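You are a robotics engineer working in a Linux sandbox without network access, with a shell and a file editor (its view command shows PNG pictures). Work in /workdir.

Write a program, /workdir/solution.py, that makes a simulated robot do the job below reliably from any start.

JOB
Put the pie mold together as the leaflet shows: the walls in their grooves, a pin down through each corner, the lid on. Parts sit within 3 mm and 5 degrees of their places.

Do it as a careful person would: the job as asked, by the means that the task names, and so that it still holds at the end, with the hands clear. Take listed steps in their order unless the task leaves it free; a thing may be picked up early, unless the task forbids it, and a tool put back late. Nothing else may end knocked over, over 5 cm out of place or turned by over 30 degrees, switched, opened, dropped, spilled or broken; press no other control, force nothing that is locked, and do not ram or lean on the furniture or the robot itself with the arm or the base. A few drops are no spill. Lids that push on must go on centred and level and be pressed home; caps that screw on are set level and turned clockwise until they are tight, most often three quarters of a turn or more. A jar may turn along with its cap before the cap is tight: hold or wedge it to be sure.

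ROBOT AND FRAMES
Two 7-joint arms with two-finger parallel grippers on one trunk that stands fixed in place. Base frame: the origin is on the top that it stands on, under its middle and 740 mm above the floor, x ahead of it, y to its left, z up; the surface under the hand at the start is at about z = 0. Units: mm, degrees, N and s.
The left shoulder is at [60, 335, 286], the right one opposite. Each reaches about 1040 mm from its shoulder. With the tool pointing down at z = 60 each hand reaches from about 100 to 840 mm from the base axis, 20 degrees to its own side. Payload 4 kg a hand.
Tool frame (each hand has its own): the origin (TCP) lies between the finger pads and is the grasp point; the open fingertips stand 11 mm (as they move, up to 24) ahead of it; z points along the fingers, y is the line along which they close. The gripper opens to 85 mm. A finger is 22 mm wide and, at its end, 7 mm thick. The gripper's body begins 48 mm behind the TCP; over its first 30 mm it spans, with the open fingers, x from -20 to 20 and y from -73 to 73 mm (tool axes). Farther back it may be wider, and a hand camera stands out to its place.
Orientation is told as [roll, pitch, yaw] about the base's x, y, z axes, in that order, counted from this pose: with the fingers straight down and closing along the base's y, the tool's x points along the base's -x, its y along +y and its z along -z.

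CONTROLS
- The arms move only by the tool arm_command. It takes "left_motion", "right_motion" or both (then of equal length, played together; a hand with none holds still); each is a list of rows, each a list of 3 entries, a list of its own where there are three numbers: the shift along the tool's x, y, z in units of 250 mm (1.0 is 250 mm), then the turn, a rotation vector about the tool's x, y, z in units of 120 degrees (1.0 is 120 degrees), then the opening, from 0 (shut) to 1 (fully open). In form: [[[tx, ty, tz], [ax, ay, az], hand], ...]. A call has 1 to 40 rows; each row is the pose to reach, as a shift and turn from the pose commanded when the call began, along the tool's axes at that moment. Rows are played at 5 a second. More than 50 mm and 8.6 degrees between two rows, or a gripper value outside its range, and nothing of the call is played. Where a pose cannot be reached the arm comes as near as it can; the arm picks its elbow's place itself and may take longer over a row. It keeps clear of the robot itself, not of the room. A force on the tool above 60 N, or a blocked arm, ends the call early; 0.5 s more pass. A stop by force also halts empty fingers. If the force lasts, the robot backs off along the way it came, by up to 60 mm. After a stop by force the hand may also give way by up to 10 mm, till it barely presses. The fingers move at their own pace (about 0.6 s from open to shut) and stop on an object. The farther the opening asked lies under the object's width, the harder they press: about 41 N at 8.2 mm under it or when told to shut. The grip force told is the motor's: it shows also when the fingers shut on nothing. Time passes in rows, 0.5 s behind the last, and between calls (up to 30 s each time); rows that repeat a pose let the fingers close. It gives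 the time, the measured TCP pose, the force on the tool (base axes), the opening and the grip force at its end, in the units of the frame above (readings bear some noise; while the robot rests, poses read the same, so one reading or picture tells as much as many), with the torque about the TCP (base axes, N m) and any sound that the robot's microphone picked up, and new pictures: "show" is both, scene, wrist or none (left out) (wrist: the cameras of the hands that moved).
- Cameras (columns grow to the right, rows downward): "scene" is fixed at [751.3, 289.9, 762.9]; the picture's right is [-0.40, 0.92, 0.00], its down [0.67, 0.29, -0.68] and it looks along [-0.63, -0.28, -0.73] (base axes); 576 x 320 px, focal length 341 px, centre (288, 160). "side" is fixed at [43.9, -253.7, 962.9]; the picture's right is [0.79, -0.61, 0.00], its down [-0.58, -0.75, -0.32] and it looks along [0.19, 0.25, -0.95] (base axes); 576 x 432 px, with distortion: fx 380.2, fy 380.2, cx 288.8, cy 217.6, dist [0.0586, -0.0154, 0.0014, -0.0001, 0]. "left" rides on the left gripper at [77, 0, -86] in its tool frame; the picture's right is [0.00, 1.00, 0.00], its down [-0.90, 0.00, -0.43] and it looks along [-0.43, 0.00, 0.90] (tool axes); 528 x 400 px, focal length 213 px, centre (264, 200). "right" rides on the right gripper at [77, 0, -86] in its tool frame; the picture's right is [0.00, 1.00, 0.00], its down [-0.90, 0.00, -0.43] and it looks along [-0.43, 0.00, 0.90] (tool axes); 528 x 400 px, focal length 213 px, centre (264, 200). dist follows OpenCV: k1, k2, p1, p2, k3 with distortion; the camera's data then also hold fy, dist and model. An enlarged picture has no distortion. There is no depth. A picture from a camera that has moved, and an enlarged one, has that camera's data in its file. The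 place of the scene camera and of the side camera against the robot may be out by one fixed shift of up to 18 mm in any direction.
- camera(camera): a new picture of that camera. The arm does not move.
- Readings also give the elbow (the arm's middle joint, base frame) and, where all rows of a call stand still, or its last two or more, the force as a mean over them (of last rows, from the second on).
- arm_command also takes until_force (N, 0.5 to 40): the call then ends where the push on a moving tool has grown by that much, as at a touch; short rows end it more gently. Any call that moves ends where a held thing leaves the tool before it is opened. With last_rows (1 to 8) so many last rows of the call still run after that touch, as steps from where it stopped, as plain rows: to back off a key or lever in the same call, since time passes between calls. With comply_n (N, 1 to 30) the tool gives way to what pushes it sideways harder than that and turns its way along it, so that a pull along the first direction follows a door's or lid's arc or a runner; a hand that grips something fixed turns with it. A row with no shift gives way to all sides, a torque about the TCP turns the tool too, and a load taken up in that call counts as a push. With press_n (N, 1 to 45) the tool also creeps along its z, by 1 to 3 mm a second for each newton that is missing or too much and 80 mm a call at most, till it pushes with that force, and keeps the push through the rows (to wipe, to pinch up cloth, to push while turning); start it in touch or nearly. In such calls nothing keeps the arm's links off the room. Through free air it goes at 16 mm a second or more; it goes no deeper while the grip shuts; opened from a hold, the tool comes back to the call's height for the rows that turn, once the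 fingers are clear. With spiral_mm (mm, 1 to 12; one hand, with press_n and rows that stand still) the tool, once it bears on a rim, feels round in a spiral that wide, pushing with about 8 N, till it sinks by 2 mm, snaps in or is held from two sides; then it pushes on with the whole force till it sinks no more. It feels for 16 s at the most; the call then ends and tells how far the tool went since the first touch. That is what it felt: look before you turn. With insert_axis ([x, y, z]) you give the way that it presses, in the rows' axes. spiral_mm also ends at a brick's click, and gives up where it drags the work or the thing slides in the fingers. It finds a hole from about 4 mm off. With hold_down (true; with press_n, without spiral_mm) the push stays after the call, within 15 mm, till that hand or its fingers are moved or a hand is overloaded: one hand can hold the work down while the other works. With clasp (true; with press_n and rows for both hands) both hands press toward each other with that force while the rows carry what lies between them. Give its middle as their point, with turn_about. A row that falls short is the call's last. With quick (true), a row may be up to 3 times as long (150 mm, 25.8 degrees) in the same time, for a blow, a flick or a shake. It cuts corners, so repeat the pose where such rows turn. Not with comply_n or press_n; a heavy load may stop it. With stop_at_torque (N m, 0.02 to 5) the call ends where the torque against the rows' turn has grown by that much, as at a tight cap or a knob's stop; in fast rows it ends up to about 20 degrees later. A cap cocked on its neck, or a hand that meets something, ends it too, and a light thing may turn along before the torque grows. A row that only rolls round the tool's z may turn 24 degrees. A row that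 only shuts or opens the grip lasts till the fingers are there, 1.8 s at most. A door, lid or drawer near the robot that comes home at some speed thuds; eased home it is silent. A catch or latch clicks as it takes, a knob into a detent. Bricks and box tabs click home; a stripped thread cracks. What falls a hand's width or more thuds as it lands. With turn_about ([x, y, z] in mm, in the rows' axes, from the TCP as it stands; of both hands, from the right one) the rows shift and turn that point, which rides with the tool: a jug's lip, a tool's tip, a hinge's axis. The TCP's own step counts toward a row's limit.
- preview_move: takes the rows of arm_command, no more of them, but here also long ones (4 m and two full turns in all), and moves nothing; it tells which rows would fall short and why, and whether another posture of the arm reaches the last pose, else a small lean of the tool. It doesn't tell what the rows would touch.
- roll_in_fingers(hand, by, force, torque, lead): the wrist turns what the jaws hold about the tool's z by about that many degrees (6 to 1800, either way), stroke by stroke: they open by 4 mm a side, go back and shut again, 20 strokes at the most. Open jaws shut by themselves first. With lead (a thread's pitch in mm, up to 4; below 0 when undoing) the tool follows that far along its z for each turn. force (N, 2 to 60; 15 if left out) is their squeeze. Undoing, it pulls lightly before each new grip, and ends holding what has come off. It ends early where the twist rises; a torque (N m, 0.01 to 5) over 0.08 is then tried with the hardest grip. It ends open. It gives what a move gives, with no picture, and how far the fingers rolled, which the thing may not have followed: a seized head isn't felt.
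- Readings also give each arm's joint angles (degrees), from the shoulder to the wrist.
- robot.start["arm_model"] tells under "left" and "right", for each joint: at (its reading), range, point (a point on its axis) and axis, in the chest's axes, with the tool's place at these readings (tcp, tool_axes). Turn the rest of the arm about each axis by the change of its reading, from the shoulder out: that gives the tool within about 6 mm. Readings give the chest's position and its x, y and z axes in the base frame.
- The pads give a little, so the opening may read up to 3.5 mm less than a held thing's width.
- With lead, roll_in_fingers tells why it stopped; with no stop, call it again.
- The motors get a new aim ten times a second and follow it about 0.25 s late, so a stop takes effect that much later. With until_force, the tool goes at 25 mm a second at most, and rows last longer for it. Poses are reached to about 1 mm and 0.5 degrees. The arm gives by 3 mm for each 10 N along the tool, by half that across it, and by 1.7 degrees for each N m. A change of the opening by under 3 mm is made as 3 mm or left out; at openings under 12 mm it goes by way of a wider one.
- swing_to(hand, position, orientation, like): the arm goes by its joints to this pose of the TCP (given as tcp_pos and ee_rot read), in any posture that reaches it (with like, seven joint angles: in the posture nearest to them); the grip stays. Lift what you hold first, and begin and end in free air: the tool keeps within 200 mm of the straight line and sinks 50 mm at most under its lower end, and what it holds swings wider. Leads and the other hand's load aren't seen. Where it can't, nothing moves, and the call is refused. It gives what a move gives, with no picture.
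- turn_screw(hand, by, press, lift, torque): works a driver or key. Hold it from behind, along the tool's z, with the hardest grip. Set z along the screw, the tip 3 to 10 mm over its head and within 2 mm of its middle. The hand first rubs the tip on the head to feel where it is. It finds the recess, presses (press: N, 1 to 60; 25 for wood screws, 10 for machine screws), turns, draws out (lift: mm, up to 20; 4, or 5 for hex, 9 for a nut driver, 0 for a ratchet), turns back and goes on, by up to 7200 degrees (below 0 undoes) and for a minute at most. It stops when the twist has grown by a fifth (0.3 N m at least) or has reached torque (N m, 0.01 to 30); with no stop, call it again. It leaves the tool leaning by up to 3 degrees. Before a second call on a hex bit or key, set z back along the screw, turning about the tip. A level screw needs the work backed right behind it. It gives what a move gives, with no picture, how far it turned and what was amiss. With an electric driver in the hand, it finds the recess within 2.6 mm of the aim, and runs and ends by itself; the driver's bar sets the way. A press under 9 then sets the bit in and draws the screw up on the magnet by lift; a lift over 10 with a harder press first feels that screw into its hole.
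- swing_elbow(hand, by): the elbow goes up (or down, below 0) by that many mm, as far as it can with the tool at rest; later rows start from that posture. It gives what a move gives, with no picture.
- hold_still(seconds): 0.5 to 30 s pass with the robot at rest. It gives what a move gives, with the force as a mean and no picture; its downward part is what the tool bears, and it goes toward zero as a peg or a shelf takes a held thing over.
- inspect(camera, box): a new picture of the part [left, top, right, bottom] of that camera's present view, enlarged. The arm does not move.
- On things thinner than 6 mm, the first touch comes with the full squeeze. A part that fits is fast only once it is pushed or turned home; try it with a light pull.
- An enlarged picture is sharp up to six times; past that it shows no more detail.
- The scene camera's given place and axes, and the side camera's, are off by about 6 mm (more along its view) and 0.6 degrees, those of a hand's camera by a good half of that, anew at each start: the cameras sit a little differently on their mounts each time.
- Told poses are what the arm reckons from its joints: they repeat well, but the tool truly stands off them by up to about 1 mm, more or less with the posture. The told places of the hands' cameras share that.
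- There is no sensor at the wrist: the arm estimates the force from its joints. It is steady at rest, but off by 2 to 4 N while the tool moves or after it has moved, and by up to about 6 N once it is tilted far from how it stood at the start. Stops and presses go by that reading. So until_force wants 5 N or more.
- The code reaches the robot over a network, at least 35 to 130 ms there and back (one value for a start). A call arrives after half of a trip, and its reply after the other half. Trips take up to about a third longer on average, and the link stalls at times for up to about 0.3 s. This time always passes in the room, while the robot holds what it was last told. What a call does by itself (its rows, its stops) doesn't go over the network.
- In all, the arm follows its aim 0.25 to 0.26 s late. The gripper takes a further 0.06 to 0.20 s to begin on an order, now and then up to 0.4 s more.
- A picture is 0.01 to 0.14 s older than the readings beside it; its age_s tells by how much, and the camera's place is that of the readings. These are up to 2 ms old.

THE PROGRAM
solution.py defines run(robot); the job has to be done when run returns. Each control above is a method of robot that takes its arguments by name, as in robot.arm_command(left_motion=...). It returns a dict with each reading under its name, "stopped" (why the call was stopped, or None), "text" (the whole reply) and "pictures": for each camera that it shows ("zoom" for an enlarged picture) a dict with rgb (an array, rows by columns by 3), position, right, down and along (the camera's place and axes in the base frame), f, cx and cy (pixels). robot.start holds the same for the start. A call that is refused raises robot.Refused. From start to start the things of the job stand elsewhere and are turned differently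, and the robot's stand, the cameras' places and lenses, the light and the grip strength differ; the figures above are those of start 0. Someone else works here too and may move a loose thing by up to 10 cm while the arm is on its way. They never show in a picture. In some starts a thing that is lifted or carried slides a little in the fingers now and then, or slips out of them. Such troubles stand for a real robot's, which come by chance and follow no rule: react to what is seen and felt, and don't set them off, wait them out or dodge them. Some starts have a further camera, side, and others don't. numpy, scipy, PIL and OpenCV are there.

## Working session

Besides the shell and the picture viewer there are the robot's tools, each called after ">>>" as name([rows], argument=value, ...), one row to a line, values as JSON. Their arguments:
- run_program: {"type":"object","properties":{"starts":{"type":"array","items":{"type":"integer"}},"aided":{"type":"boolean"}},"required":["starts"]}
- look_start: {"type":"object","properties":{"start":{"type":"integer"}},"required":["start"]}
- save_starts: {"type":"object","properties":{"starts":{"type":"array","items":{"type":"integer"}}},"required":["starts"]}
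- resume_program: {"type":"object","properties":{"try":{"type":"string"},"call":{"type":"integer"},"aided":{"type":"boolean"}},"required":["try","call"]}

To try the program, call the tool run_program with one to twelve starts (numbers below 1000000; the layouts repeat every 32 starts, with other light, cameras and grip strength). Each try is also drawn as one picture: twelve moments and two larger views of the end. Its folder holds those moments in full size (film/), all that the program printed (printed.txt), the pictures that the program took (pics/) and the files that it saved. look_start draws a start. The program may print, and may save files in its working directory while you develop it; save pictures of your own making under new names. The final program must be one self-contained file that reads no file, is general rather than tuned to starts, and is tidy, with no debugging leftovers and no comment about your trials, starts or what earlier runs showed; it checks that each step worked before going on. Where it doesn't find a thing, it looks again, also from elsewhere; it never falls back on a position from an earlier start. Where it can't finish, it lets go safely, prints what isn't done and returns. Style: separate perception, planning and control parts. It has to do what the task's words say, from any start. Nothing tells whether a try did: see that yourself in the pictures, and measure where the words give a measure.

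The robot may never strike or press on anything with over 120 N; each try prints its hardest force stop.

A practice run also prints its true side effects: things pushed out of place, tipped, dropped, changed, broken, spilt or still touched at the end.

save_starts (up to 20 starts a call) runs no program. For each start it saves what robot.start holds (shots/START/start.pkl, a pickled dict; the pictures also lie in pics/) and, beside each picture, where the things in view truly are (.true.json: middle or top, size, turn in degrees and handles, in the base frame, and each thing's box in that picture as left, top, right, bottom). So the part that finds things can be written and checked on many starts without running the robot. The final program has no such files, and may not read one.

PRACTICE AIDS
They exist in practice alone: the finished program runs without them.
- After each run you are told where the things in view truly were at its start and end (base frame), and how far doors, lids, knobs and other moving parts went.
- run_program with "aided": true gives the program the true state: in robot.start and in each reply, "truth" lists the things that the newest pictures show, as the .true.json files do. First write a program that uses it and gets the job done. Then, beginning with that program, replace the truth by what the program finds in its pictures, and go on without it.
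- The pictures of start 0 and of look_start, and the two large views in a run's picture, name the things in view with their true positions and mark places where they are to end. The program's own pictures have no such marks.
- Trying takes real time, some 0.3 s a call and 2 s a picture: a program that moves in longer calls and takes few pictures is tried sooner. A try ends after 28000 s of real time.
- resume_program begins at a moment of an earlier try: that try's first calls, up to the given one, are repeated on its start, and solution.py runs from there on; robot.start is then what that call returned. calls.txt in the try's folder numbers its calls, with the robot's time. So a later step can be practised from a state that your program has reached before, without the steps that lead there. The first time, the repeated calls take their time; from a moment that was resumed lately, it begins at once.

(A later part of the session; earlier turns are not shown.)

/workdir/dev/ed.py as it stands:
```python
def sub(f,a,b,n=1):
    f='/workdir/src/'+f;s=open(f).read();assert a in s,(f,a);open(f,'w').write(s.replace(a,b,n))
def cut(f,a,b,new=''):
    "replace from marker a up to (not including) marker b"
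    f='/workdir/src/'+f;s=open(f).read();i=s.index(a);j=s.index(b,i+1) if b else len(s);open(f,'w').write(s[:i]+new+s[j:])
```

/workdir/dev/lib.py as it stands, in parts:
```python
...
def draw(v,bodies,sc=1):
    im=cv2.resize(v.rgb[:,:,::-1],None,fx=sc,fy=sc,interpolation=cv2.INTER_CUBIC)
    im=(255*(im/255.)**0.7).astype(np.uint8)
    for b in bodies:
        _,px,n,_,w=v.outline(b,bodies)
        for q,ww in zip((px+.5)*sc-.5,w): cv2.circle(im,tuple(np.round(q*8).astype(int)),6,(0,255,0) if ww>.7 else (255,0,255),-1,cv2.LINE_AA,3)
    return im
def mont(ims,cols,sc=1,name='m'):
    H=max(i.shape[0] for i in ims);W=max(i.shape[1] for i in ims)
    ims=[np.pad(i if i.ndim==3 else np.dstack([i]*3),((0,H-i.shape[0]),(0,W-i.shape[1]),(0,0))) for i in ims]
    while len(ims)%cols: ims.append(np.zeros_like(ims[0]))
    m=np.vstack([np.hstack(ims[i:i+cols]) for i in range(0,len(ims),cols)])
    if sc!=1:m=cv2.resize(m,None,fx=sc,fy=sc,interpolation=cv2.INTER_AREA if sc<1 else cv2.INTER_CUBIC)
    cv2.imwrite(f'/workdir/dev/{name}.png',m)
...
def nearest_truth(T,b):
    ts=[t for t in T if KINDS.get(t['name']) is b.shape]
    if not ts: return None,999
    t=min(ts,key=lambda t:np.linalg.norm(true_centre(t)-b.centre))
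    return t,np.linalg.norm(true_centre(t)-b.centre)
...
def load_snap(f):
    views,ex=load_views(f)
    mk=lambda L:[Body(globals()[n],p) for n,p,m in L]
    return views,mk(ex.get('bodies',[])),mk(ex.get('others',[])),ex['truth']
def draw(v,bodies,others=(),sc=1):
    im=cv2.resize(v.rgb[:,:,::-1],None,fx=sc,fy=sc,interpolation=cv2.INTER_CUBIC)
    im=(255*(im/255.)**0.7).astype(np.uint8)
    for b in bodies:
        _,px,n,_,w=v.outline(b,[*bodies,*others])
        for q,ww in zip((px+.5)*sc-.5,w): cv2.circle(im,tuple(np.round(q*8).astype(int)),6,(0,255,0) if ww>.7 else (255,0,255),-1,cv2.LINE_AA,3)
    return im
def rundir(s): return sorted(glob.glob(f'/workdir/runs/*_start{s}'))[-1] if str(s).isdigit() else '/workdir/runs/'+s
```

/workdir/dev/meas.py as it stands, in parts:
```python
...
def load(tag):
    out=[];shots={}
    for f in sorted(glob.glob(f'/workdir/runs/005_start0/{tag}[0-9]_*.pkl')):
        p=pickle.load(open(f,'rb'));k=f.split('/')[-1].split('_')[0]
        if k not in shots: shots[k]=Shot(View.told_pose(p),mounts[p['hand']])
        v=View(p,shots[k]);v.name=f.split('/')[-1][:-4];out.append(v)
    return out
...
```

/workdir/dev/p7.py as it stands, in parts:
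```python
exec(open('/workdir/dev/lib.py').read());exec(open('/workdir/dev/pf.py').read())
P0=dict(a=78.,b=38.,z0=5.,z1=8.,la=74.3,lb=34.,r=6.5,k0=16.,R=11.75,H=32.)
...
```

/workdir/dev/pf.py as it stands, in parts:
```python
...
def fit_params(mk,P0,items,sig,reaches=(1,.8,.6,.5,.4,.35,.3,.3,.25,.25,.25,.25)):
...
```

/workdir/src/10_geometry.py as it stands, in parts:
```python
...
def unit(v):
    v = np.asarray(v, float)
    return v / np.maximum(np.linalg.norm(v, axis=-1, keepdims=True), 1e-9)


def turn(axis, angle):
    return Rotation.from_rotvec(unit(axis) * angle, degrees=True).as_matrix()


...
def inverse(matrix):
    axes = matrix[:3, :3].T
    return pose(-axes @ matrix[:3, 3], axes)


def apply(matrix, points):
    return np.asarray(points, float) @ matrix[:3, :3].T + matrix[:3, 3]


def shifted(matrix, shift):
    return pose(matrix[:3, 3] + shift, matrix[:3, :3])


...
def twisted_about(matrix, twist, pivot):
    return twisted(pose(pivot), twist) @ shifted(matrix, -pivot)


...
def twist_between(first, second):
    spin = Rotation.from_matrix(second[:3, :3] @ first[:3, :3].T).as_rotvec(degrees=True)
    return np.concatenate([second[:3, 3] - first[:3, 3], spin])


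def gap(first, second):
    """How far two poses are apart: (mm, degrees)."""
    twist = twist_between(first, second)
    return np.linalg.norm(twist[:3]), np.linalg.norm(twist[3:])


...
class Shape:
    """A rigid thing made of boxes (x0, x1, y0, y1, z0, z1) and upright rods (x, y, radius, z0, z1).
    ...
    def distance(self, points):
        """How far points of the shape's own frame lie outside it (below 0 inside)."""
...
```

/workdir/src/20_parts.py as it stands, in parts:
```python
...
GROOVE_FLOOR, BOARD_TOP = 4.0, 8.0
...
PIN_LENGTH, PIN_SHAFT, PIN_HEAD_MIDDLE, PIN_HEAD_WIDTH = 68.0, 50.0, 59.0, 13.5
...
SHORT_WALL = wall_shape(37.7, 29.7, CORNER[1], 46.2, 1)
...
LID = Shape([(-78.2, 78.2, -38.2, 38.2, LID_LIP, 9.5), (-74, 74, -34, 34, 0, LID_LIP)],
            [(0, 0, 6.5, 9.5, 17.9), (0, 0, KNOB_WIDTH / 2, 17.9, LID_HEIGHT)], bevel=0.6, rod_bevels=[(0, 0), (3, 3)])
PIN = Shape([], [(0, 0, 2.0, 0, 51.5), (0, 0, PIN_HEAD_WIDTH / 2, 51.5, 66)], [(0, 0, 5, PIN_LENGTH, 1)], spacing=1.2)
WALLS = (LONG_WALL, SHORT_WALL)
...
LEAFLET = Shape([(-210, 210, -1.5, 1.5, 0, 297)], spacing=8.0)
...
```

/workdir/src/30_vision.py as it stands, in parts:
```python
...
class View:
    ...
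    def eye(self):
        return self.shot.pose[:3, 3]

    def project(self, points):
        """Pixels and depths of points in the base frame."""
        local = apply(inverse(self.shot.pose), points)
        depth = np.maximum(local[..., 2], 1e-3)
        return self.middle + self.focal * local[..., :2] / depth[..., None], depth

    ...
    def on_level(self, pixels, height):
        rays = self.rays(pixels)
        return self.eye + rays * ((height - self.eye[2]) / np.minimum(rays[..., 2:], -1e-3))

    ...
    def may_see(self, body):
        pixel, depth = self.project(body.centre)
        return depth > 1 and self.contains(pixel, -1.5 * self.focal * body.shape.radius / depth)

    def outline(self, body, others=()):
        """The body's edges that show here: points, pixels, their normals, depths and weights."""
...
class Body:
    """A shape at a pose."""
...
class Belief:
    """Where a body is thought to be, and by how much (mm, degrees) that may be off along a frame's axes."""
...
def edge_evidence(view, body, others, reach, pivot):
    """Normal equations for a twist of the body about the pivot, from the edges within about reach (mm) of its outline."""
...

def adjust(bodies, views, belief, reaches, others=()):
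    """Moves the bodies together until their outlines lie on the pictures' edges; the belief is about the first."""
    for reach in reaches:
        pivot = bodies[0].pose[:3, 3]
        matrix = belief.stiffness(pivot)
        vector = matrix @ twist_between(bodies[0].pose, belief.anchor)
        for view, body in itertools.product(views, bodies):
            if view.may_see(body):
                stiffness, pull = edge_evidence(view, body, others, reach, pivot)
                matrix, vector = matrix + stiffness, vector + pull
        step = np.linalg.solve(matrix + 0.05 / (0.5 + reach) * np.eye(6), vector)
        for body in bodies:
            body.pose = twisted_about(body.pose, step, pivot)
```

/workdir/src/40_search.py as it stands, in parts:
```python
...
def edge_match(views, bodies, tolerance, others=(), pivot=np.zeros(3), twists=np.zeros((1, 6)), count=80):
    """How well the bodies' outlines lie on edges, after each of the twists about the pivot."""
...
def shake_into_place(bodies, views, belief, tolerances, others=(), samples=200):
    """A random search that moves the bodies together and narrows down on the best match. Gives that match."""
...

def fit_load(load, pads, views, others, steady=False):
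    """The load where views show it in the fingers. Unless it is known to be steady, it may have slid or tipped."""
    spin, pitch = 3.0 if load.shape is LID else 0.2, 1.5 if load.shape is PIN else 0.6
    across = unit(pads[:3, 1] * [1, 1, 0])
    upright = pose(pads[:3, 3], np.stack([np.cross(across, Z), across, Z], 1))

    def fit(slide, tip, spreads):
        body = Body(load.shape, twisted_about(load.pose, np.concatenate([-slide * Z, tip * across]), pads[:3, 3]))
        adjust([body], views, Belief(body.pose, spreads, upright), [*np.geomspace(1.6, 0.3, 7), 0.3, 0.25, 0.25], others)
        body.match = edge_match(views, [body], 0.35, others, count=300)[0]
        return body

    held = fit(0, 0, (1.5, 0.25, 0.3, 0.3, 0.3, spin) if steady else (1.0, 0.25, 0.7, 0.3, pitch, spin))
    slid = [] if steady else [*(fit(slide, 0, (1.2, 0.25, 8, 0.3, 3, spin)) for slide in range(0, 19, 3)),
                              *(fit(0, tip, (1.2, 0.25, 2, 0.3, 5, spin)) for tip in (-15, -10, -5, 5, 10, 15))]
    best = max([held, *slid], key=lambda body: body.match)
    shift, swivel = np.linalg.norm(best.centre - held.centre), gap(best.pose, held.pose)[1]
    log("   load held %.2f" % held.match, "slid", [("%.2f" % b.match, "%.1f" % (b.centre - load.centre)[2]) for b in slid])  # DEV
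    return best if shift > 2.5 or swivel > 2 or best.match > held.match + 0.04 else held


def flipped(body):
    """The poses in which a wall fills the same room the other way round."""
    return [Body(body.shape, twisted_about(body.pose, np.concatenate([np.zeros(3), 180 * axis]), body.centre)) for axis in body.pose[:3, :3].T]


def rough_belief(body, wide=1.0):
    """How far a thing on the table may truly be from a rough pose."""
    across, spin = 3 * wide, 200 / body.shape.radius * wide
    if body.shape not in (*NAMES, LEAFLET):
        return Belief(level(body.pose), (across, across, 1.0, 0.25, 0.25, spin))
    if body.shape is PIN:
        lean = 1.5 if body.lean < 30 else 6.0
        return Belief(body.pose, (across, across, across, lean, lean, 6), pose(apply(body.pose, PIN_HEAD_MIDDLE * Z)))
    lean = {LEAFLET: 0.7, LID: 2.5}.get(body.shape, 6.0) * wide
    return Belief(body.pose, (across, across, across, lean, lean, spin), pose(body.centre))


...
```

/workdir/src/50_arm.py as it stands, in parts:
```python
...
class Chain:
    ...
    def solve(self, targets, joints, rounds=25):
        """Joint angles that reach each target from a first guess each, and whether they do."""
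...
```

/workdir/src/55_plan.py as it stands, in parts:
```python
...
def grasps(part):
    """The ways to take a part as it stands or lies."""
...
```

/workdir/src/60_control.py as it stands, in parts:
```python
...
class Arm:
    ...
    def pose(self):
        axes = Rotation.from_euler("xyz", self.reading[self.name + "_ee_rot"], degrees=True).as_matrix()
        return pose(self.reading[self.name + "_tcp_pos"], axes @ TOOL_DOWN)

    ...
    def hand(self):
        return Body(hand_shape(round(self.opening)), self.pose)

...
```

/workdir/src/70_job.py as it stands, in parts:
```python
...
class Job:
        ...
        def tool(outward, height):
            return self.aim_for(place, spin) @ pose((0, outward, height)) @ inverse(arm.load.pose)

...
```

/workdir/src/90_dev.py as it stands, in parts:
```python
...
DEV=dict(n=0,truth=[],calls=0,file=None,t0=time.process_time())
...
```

>>> resume_program(try="016_start12", call=758)

```text
start 12: the program ran to its end; ended at 1097 s after 26 calls; force stops 0; side effects: none; picture: runs/019_start12/film.png
truly, at the start (base frame, mm): pie mold base middle [248.0, 96.0, 4.0], turned -87.0 degrees; long mold wall middle [295.0, 304.0, 41.0], turned 0.0 degrees; short mold wall middle [245.0, -156.0, 41.0], turned 0.0 degrees; long mold wall middle [340.0, 466.0, 8.0], turned -19.0 degrees; short mold wall middle [130.0, -155.0, 33.0], turned -79.0 degrees; corner pin middle [226.0, 240.0, 42.0], turned -90.0 degrees; corner pin middle [291.0, 241.0, 42.0], turned -90.0 degrees; corner pin middle [211.0, -79.0, 42.0], turned -90.0 degrees; corner pin middle [276.0, -79.0, 42.0], turned -90.0 degrees; pie mold lid middle [357.0, -155.0, 24.0], turned -90.0 degrees; leaflet middle [528.0,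 80.0, 133.0], turned -89.0 degrees; mold parts board middle [295.0, -150.0, 17.0], turned -90.0 degrees; mold parts board middle [295.0, 310.0, 17.0], turned -90.0 degrees; sweet bun middle [872.0, -17.0, 284.0]; chip cookie middle [857.0, -50.0, 119.0], turned -83.0 degrees; sweet bun middle [857.0, 109.0, 286.0]
truly, at the end (base frame, mm): pie mold base middle [248.0, 96.0, 4.0], turned -87.0 degrees; long mold wall middle [207.0, 93.0, 37.0], turned -87.0 degrees; short mold wall middle [252.0, 15.0, 37.0], turned 3.0 degrees; long mold wall middle [289.0, 98.0, 37.0], turned 93.0 degrees; short mold wall middle [241.0, 200.0, 23.0], turned -180.0 degrees; corner pin middle [226.0, 240.0, 42.0], turned -90.0 degrees; corner pin middle [291.0, 240.0, 42.0], turned -90.0 degrees; corner pin middle [211.0, -79.0, 42.0], turned -90.0 degrees; corner pin middle [414.0, 168.0, 5.0], turned 164.0 degrees; pie mold lid middle [357.0, -155.0, 24.0], turned -90.0 degrees; leaflet middle [528.0, 80.0, 133.0], turned -89.0 degrees; mold parts board middle [295.0, 309.0, 17.0], turned -90.0 degrees; mold parts board middle [295.0, -150.0, 17.0], turned -90.0 degrees; chocolate cookie middle [844.0, 129.0, 119.0], turned -96.0 degrees; cherry cookie middle [850.0, 39.0, 119.0], turned -78.0 degrees
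right [263.1  14.8 223. ] [ 59.8  23.7  13.5  95.  -17.1  72.9 -40.2] 85.1
left [426.6 328.8 697.6] [  9.   -0.2   8.9  38.2   0.1 108.1  83.2] 85.1
3.284210764836861 [439.96 165.97 117.02]
1.8008134164649698 [431.31 177.27 117.02]
2.7342657407771416 [431.27 154.69 117.02]
102.48515338565099 [391.47 165.97  58.52]
```

```bash
cd /workdir && cat > /tmp/s.py <<'EOF'
exec(open('/workdir/dev/lib.py').read())
ims=[]
for f in sorted(glob.glob(rundir(12)+'/*.pkl')):
    views,*_=load_snap(f)
    for v in views[:1]: ims.append(draw(v,[],sc=1.5));print(v.focal,v.eye)
mont(ims,2)
EOF
python /tmp/s.py
```

```text
774.8 [324.51 166.05 153.38]
789.2 [350.08  96.14 154.68]
789.2 [350.25 235.92 153.58]
```

View /workdir/dev/m.png

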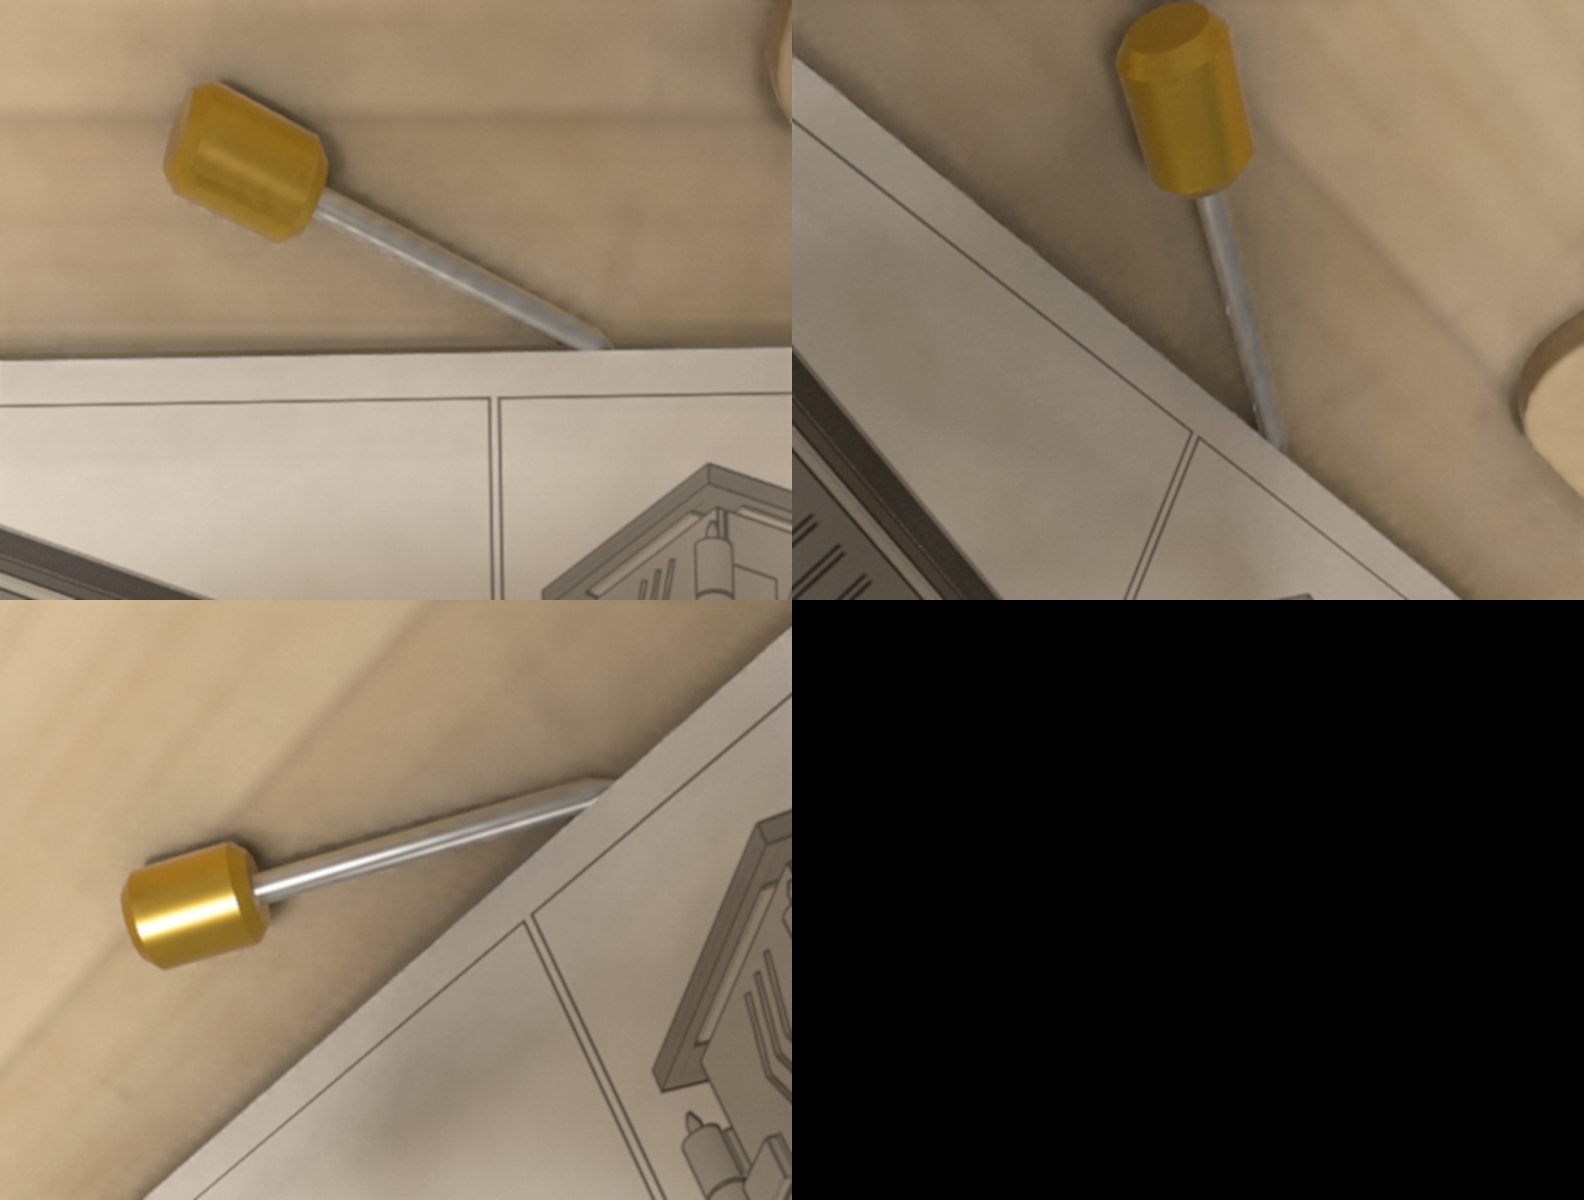

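```bash
cd /workdir && cat > /tmp/s.py <<'EOF'
exec(open('/workdir/dev/lib.py').read());exec(open('/workdir/dev/pf.py').read())
V=[load_snap(f)[0][0] for f in sorted(glob.glob('runs/019_start12/*.pkl'))+sorted(glob.glob('runs/018_start12/*pin.pkl'))]
P0=dict(R=7.,h0=52.,h1=66.,rt=5.,rb=5.,hb=50.,L=68.,r=2.,z0=5.)
def mk(P): return Shape([],[(0,0,P['r'],P['z0'],P['hb']),(0,0,P['R'],P['h0'],P['h1'])],[(0,0,P['rt'],P['L'],1),(0,0,P['rb'],P['hb'],-1)],spacing=1.0)
S=mk(P0)
best=None
for yaw in range(0,360,4):
    ax=turn(Z,yaw)@turn(Y,84.5);b=Body(S,pose(np.array([414,168,5.])-34*ax[:,2],ax));m=edge_match(V,[b],2.5)[0]
    if best is None or m>best[0]:best=(m,b)
b=best[1];bel=lambda b,s:Belief(b.pose,(s,s,s,2,2,2),pose(b.centre))
shake_into_place([b],V,bel(b,3),np.geomspace(3,.6,8));adjust([b],V,bel(b,3),[1,.7,.5,.4,.3,.3]);print(b.centre,b.lean,apply(b.pose,[0,0,0]),apply(b.pose,[0,0,52]))
items=[dict(views=[v],pose=b.pose,belief=Belief(b.pose,(.6,.6,.6,.3,.3,.3),pose(b.centre)),others=[]) for v in V]
P=fit_params(mk,P0,items,dict(L=.01,z0=.01),(.6,.5,.4,.3,.3,.25,.25,.2,.2,.2))
ims=[]
for I in items:
    v=I['views'][0];p=I['pose'];ax=p[:3,2];side=unit(np.cross(ax,v.eye-apply(p,[0,0,5])))
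    g=np.stack(np.meshgrid(np.arange(-4,72,.05),np.arange(-9,9,.05)),-1)
    px=v.project(p[:3,3]+g[...,:1]*ax+g[...,1:]*side)[0].astype(np.float32)
    im=cv2.remap(draw(v,[]),px,None,cv2.INTER_CUBIC)
    for z in (0,2,4,6,8,50,52,66,68): cv2.line(im,((z+4)*20,0),((z+4)*20,110),(0,255,0),1)
    for r in (-7,-2,2,7): cv2.line(im,(500,(r+9)*20),(600,(r+9)*20),(0,255,0),1)
    ims.append(im)
mont(ims,1,.9)
EOF
python /tmp/s.py
```

```text
[412.38 165.25   2.68] 83.7915453509878 [431.12 196.33  -1.26] [404.42 152.06   4.36]
sure 0.71 R 6.76(0.03) h0 51.84(0.11) h1 66.13(0.11) rt 4.72(0.14) rb 5.19(0.45) hb 49.98(0.15) L 68.00(0.01) r 1.76(0.02) z0 5.00(0.01)
```

View /workdir/dev/m.png

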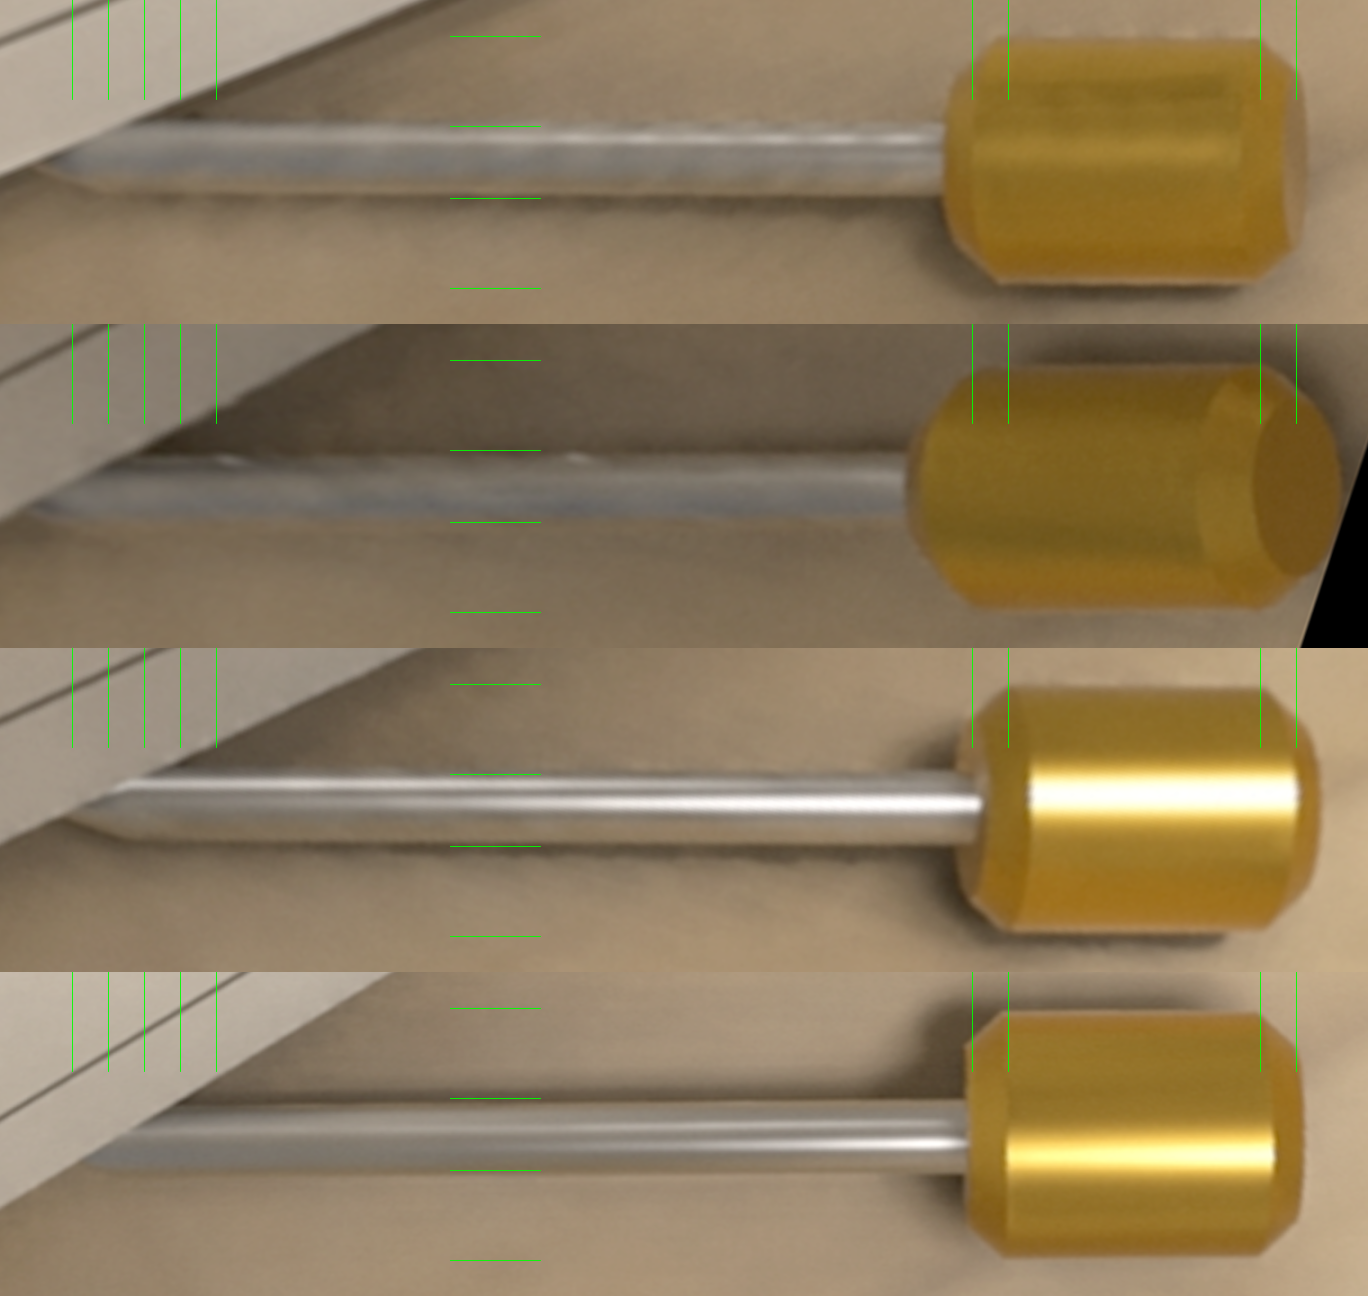

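```bash
cd /workdir && cat > /tmp/e.py <<'EOF'
exec(open('/workdir/dev/ed.py').read())
cut('20_parts.py','PIN = Shape(','WALLS =','''PIN = Shape([], [(0, 0, 1.95, 2.7, 52), (0, 0, PIN_HEAD_WIDTH / 2, 52, 66)], [(0, 0, 4.8, PIN_LENGTH, 1), (0, 0, 4.8, PIN_SHAFT, -1)], spacing=1.2)
PIN.bounds[0, 2] = 0
BORE = Shape(circles=[(0, 0, 5.95, 0, 1), (0, 0, 3.7, 0, 1), (0, 0, 2.6, -1.5, 1)], spacing=1.0)
''')
cut('30_vision.py','def adjust(','',''' 
def adjust(bodies, views, belief, reaches, others=(), trust_size=True):
    """Moves the bodies together until their outlines lie on the pictures' edges; the belief is about the first.

    Unless trust_size is set, how large a body looks tells nothing of its distance.
    """
    for reach in reaches:
        pivot = bodies[0].pose[:3, 3]
        matrix = belief.stiffness(pivot)
        vector = matrix @ twist_between(bodies[0].pose, belief.anchor)
        for view, body in itertools.product(views, bodies):
            if view.may_see(body):
                stiffness, pull = edge_evidence(view, body, others, reach, pivot)
                if not trust_size:
                    ray = np.concatenate([unit(belief.pivot - view.eye), np.zeros(3)])
                    share = stiffness @ ray / (ray @ stiffness @ ray + 0.01)
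                    stiffness, pull = stiffness - np.outer(share, stiffness @ ray), pull - share * (ray @ pull)
                matrix, vector = matrix + stiffness, vector + pull
        step = np.linalg.solve(matrix + 0.05 / (0.5 + reach) * np.eye(6), vector)
        for body in bodies:
            body.pose = twisted_about(body.pose, step, pivot)
'''[2:])
cut('40_search.py','def fit_load(','def flipped','''def fit_load(load, pads, views, others, steady=False):
    """The load where views show it in the fingers. Unless it is known to be steady, it may have slid down or tipped."""
    pin, spin = load.shape is PIN, 3.0 if load.shape is LID else 0.2
    across = unit(pads[:3, 1] * [1, 1, 0])
    upright = pose(pads[:3, 3], np.stack([np.cross(across, Z), across, Z], 1))

    def fit(slide, tip, along, down, pitch):
        body = Body(load.shape, twisted_about(load.pose, np.concatenate([-slide * Z, tip * across]), pads[:3, 3]))
        belief = Belief(body.pose, (0.1 if pin and not steady else along, 0.25, down, 0.3, max(pitch, 2 * pin), spin), upright)
        adjust([body], views, belief, [*np.geomspace(1.6, 0.3, 7), 0.3, 0.25, 0.25], others, trust_size=not pin)
        body.match = edge_match(views, [body], 0.35, others, count=300)[0]
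        return body

    if steady:
        return fit(0, 0, 1.5, 0.2, 0.3)
    held = fit(0, 0, 1.0, 0.7, 0.6)
    moved = [*(fit(slide, 0, 1.2, 8, 3) for slide in range(0, 19, 3)), *(fit(0, tip, 1.2, 2, 5) for tip in (-15, -10, -5, 5, 10, 15))]
    best = max([held, *moved], key=lambda body: body.match)
    shift, swivel = np.linalg.norm(best.centre - held.centre), gap(best.pose, held.pose)[1]
    log("   load held %.2f" % held.match, "slid", [("%.2f" % b.match, "%.1f" % (b.centre - load.centre)[2]) for b in moved])  # DEV
    return best if shift > 2.5 or swivel > 2 or best.match > held.match + 0.04 else held


def fit_bore(guess, height, view, others):
    """The middle of a knuckle's bore that shows near the guess, given that its top is at this height."""
    bore = Body(BORE, pose(view.on_level(view.project(guess)[0], height)))
    belief = Belief(bore.pose, (1, 1, 0.01, 0.01, 0.01, 0.01))
    shake_into_place([bore], [view], belief, (0.6, 0.4, 0.3), others)
    adjust([bore], [view], belief, (0.4, 0.3, 0.2, 0.2), others)
    log("   bore", (bore.pose[:3, 3] - guess).round(1), (bore.pose - belief.anchor)[:2, 3].round(1), "%.2f" % edge_match([view], [bore], 0.3, others)[0])  # DEV
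    return bore.pose[:3, 3]


''')
cut('40_search.py','''    if body.shape is PIN:
        lean = 1.5''','    lean = {LEAFLET','''    if body.shape is PIN:
        head, sink = pose(apply(body.pose, PIN_HEAD_MIDDLE * Z)), body.pose[2, 3] - BOARD_TOP
        if body.lean < 30 and abs(sink) < 5:
            return Belief(shifted(body.pose, -sink * Z), (across, across, 0.1, 1.5, 1.5, 6), head)
        return Belief(body.pose, (across, across, across, 6, 6, 6), head)
''')
EOF
python /tmp/e.py; cat > /tmp/s.py <<'EOF'
exec(open('/workdir/dev/lib.py').read())
log=lambda *a:None
for s in (4,12,2,6,10):
  d='/workdir/runs/016_start%d'%s;prev=None
  for f in sorted(glob.glob(d+'/*_sight.pkl')):
    ex=pickle.load(open(f,'rb'))['extra']
    if ex['bodies'][0][0]!='PIN': continue
    views,bodies,others,T=load_snap(f);tool=views[0].shot.hand[0].pose
    g=grasps(Body(PIN,np.eye(4)))[0];pads=tool@g.pads
    b=Body(PIN,tool@inverse(g.tool))
    b=fit_load(b,pads,views,others,True);b=fit_load(b,pads,views,others,True)
    t,e=nearest_truth(T,b);loc=inverse(tool)@b.pose
    holes=[apply(w.pose,w.shape.knuckle_top*[e,1,1]) for w in bodies if w.shape is SHORT_WALL for e in(1,-1)]
    h=min(holes,key=lambda h:np.linalg.norm(h-b.pose[:3,3]));h2=fit_bore(h,70,views[1],[b])
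    tb=Body(BORE,pose(h2));R=tool[:3,:3].T
    print(s,f[-13:-10],'m %.2f'%b.match,'tip',loc[:3,3].round(1),'head x %.1f'%apply(loc,59*Z)[0],'err',(R@(b.centre-t['centre'])).round(1),'bore-wall',(R@(h2-h)).round(1),'%.2f'%edge_match(views[1:],[tb],.3,[b])[0],'tip-bore',(R@(b.pose[:3,3]-h2)).round(1))
EOF
python /tmp/s.py
```

```text
4 034 m 0.57 tip [-1.4  0.3 75.9] head x -1.2 err [0.5 0.3 0.5] bore-wall [ 0.3 -0.1 -0.6] 0.51 tip-bore [ -0.9  -0.8 -34.5]
4 035 m 0.57 tip [-0.8  0.1 75.9] head x -1.2 err [0.3 0.4 0.7] bore-wall [ 0.5 -0.1 -1. ] 0.56 tip-bore [  2.8  -0.1 -11.3]
12 035 m 0.55 tip [ 0.7  0.7 76. ] head x 1.2 err [ 1.4  0.4 -0.9] bore-wall [-0.7  0.2  1.8] 0.59 tip-bore [ -1.   -0.7 -35. ]
12 036 m 0.61 tip [ 2.2  0.6 75.9] head x 1.4 err [ 1.9  0.4 -1.1] bore-wall [-0.8  0.3  1.8] 0.49 tip-bore [  6.9  -2.2 -19. ]
12 037 m 0.54 tip [-0.8 -0.1 75.9] head x 1.1 err [ 1.3  0.7 -0.2] bore-wall [-0.7  0.2  1.7] 0.56 tip-bore [  3.4  -0.5 -42.3]
12 038 m 0.60 tip [ 0.6 -0.2 76. ] head x 1.3 err [ 2.1  0.4 -0.5] bore-wall [-0.8  0.3  2. ] 0.51 tip-bore [  6.7  -0.2 -19.4]
12 039 m 0.57 tip [-1.6 -0.1 75.9] head x 1.1 err [ 1.   0.2 -0.6] bore-wall [-1.   0.2  2. ] 0.55 tip-bore [  7.3  -0.4 -43.5]
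12 040 m 0.56 tip [-0.7 -0.  76. ] head x 1.2 err [ 1.7  0.5 -0.1] bore-wall [-0.9  0.2  1.7] 0.48 tip-bore [  7.2  -0.4 -19.9]
2 035 m 0.66 tip [ 1.8  0.7 75.9] head x 0.4 err [ 1.1 -0.   0.9] bore-wall [ 0.3 -0.1 -0.5] 0.48 tip-bore [  1.5  -0.2 -35.1]
2 036 m 0.62 tip [ 0.9  0.4 75.9] head x 0.3 err [ 0.3  0.5 -0.2] bore-wall [ 0.5  0.  -1. ] 0.61 tip-bore [  1.2  -0.  -12.2]
2 040 m 0.64 tip [-1.2 -0.5 75.9] head x -0.3 err [ 0.6 -0.6  0.2] bore-wall [ 0.2  0.1 -0.4] 0.46 tip-bore [ -0.8   1.1 -35.8]
2 041 m 0.61 tip [-2.7 -0.3 75.8] head x -0.4 err [-0.  -0.5  0.4] bore-wall [ 0.2  0.  -0.3] 0.53 tip-bore [  2.    0.1 -12.6]
2 045 m 0.61 tip [ 2.5  0.2 75.8] head x 0.4 err [ 0.8 -0.7  0.1] bore-wall [-0.6 -0.1  1.8] 0.62 tip-bore [  3.   -0.6 -36. ]
2 046 m 0.63 tip [ 1.5  0.2 75.9] head x 0.3 err [-0.1 -0.3 -0.2] bore-wall [-0.6 -0.   1.6] 0.64 tip-bore [  2.5   0.2 -15.2]
2 047 m 0.61 tip [ 2.4  0.  75.9] head x 0.3 err [ 1.1 -0.2  0.3] bore-wall [-0.9 -0.1  1.9] 0.64 tip-bore [  6.8   1.1 -38.7]
2 048 m 0.62 tip [ 1.3  0.1 75.9] head x 0.3 err [0.7 0.2 0.2] bore-wall [-0.6 -0.   1. ] 0.63 tip-bore [  3.8  -0.2 -16.8]
2 049 m 0.61 tip [ 2.3  0.1 75.9] head x 0.3 err [ 0.6 -0.4  0.7] bore-wall [-1.1 -0.1  2.4] 0.66 tip-bore [  6.9   1.3 -38.3]
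2 050 m 0.67 tip [ 1.4  0.1 75.9] head x 0.3 err [ 0.4 -0.3  0.3] bore-wall [-1.  -0.1  2. ] 0.63 tip-bore [  3.5  -0.5 -17.7]
2 053 m 0.60 tip [ 7.9 -0.2 75.6] head x 4.8 err [ 6.  -0.2 -4.6] bore-wall [ 0.8  3.1 -0.3] 0.51 tip-bore [  6.7  -0.6 -39.7]
2 054 m 0.62 tip [ 6.8 -0.1 75.7] head x 4.6 err [ 4.5  0.3 -4.8] bore-wall [ 1.   3.2 -0.3] 0.56 tip-bore [  6.7  -3.5 -16.9]
2 058 m 0.65 tip [ 0.1  0.7 75.9] head x -0.6 err [ 0.6 -0.3  1. ] bore-wall [-1.2  0.2  3.1] 0.62 tip-bore [  0.9   1.8 -38. ]
2 059 m 0.67 tip [-1.2  0.5 75.9] head x -0.6 err [0.3 0.3 0.6] bore-wall [-1.4  0.1  3.1] 0.62 tip-bore [  4.1  -1.3 -17.3]
2 060 m 0.62 tip [-0.5 -0.1 75.9] head x -0.8 err [ 1.  -0.1  1.3] bore-wall [-2.9  1.9  1.9] 0.62 tip-bore [  9.4  -1.9 -40.5]
2 061 m 0.63 tip [-0.4 -0.1 75.9] head x -0.8 err [ 0.8 -0.4  0.9] bore-wall [-1.1  0.1  1.6] 0.66 tip-bore [  7.4  -1.4 -16.9]
2 062 m 0.67 tip [-0.8 -0.3 75.9] head x -0.8 err [0.1 0.2 1.1] bore-wall [-0.8  0.2  1.6] 0.65 tip-bore [  4.8   0.1 -39.8]
2 063 m 0.63 tip [-1.5 -0.3 75.9] head x -0.8 err [-0.2  0.4  1.2] bore-wall [-0.7  0.1  1.1] 0.65 tip-bore [  3.8  -0.4 -17.7]
2 066 m 0.71 tip [-3.5 -0.  75.7] head x -1.0 err [-0.3 -0.6  1.2] bore-wall [ 0.5 -2.9  0.7] 0.50 tip-bore [ -0.2  -0.9 -40.8]
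2 067 m 0.73 tip [-2.3  0.2 75.9] head x 0.2 err [ 0.8 -0.2 -0.9] bore-wall [ 0.6 -2.9  0.4] 0.56 tip-bore [  3.2   3.3 -16.8]
2 077 m 0.65 tip [ 0.8 -0.1 75.9] head x 0.5 err [0.7 0.  0.1] bore-wall [-0.2  0.1  0.9] 0.59 tip-bore [ -2.7   0.1 -35.9]
2 078 m 0.59 tip [ 0.4 -0.2 75.9] head x 0.5 err [ 0.5 -0.1  0. ] bore-wall [-0.4  0.1  1. ] 0.64 tip-bore [  2.8  -0.4 -16.9]
2 079 m 0.64 tip [ 0.4 -0.1 75.9] head x 0.5 err [0.7 0.4 0.3] bore-wall [-0.8  0.2  2.2] 0.59 tip-bore [  6.6  -2.3 -39.6]
2 080 m 0.63 tip [-0.5 -0.1 75.9] head x 0.5 err [0.4 0.4 0.5] bore-wall [-0.7  0.1  1.6] 0.63 tip-bore [  4.7   1.5 -18.4]
2 081 m 0.61 tip [ 0.4 -0.  75.9] head x 0.5 err [0.6 0.  0.1] bore-wall [-0.9  0.2  2.4] 0.61 tip-bore [  7.3   1.1 -40.8]
2 082 m 0.57 tip [ 1.5 -0.1 75.9] head x 0.6 err [ 1.5 -0.8  0.1] bore-wall [-0.6  0.2  1.3] 0.63 tip-bore [  6.8   0.4 -18.8]
2 086 m 0.71 tip [-1.6  0.1 75.9] head x -0.6 err [-0.1 -0.1  0.6] bore-wall [-0.2  0.2  0.7] 0.46 tip-bore [ -3.4  -2.  -36.5]
2 087 m 0.67 tip [-3.3  0.1 75.8] head x -0.8 err [-0.7 -0.3  0.1] bore-wall [-0.2  0.1  0.3] 0.54 tip-bore [  1.4  -0.4 -12.8]
6 038 m 0.67 tip [-0.8 -0.1 75.9] head x -0.4 err [ 0.6  0.  -0.5] bore-wall [ 0.2  0.  -0.2] 0.54 tip-bore [ -1.5  -0.3 -35.5]
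6 039 m 0.67 tip [-1.4 -0.1 75.9] head x -0.6 err [ 0.3  0.6 -0.2] bore-wall [ 0.2 -0.  -0.3] 0.60 tip-bore [  1.5   0.1 -12.2]
6 043 m 0.62 tip [ 0.6 -0.6 75.9] head x 0.4 err [ 0.2  0.7 -0.2] bore-wall [-0.9  0.2  2.2] 0.61 tip-bore [  2.7   0.2 -36.2]
6 044 m 0.66 tip [-0.1 -0.6 75.9] head x 0.3 err [-0.4  0.  -0.5] bore-wall [-0.8  0.2  2.1] 0.64 tip-bore [  2.8   0.3 -15.4]
6 048 m 0.57 tip [ 1.  -0.3 75.9] head x 0.1 err [ 0.7  0.3 -1. ] bore-wall [-0.7 -0.1  1.6] 0.68 tip-bore [ -0.3  -1.2 -35. ]
6 049 m 0.59 tip [ 1.7 -0.3 75.9] head x 0.1 err [ 1.1  0.5 -0.1] bore-wall [-0.7 -0.2  1.5] 0.57 tip-bore [  4.    1.1 -14.1]
6 053 m 0.69 tip [ 0.7  0.8 75.9] head x 0.7 err [ 0.8  0.  -1.4] bore-wall [-0.9 -0.1  2.3] 0.72 tip-bore [  2.9   1.2 -37.4]
6 054 m 0.67 tip [ 1.1  0.7 75.9] head x 0.7 err [ 1.1  0.3 -1.3] bore-wall [-1.  -0.1  2.4] 0.70 tip-bore [  5.    0.8 -16.2]
10 038 m 0.66 tip [-1.8  0.  75.9] head x -0.5 err [ 0.4 -0.3 -0.3] bore-wall [ 0.  -0.   0.2] 0.52 tip-bore [ -0.9  -1.  -35.3]
10 039 m 0.67 tip [-2.1 -0.  75.9] head x -0.6 err [ 0.  -0.2  0.5] bore-wall [ 0.1 -0.   0.1] 0.55 tip-bore [  2.   -0.3 -13.5]
10 043 m 0.65 tip [-0.4  0.7 75.9] head x -0.2 err [ 0.5 -0.7  0. ] bore-wall [ 0.2  0.  -0.6] 0.58 tip-bore [ -0.5   2.8 -35. ]
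10 044 m 0.62 tip [-0.4  0.6 75.9] head x -0.2 err [ 0.1 -0.8  0.4] bore-wall [ 0.4  0.  -1. ] 0.61 tip-bore [  3.3  -0.3 -11.5]
10 048 m 0.68 tip [-1.   0.4 75.9] head x -1.0 err [ 0.2 -0.9  0.5] bore-wall [-0.9  0.1  2.1] 0.68 tip-bore [  1.1   1.5 -36.5]
10 049 m 0.64 tip [-1.6  0.3 75.9] head x -1.0 err [-0.   0.1  0.7] bore-wall [-1.   0.1  2.1] 0.63 tip-bore [  2.4   0.1 -15.3]
10 053 m 0.69 tip [-0.8  0.6 75.9] head x 0.1 err [ 0.2 -0.6 -0.1] bore-wall [-0.8 -0.1  2.2] 0.63 tip-bore [  1.5   1.6 -37.1]
10 054 m 0.67 tip [-1.2  0.4 75.9] head x 0.1 err [-0.5 -0.1  0.4] bore-wall [-0.7 -0.1  1.6] 0.68 tip-bore [  2.5  -0.3 -15.5]
```

```bash
cd /workdir && cat > /tmp/s.py <<'EOF'
exec(open('/workdir/dev/lib.py').read())
log=lambda *a:None
ims=[]
for s,ns in ((4,(34,35)),(12,(35,36,39,40)),(2,(35,36,40,41,45,46,86,87)),(6,(38,39,48,49,53,54)),(10,(38,39,48,49))):
  d='/workdir/runs/016_start%d'%s
  for n in ns:
    views,bodies,others,T=load_snap(glob.glob(d+'/%03d_*.pkl'%n)[0]);tool=views[0].shot.hand[0].pose
    g=grasps(Body(PIN,np.eye(4)))[0];pads=tool@g.pads
    b=Body(PIN,tool@inverse(g.tool))
    b=fit_load(b,pads,views,others,True);b=fit_load(b,pads,views,others,True)
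    v=views[1];gg=np.stack(np.meshgrid(np.arange(-6,6,1/18),np.arange(9,-9,-1/18)),-1)
    P=lambda x,y:apply(tool,np.stack([x,y,0*x+75.9],-1))
    px=v.project(P(gg[...,1],gg[...,0]))[0].astype(np.float32)
    im=cv2.remap(draw(v,[]),px,None,cv2.INTER_CUBIC)
    o=apply(inverse(tool),v.on_level(v.outline(b)[1],apply(tool,75.9*Z)[2]))
    for x,y,_ in o: cv2.circle(im,(int((y+6)*18),int((9-x)*18)),1,(0,255,0),-1)
    cv2.putText(im,'%d:%d %.0f'%(s,n,v.focal),(3,15),0,.5,(255,255,0),1)
    ims.append(im)
mont(ims,8)
EOF
python /tmp/s.py
```

```text
(no output)
```

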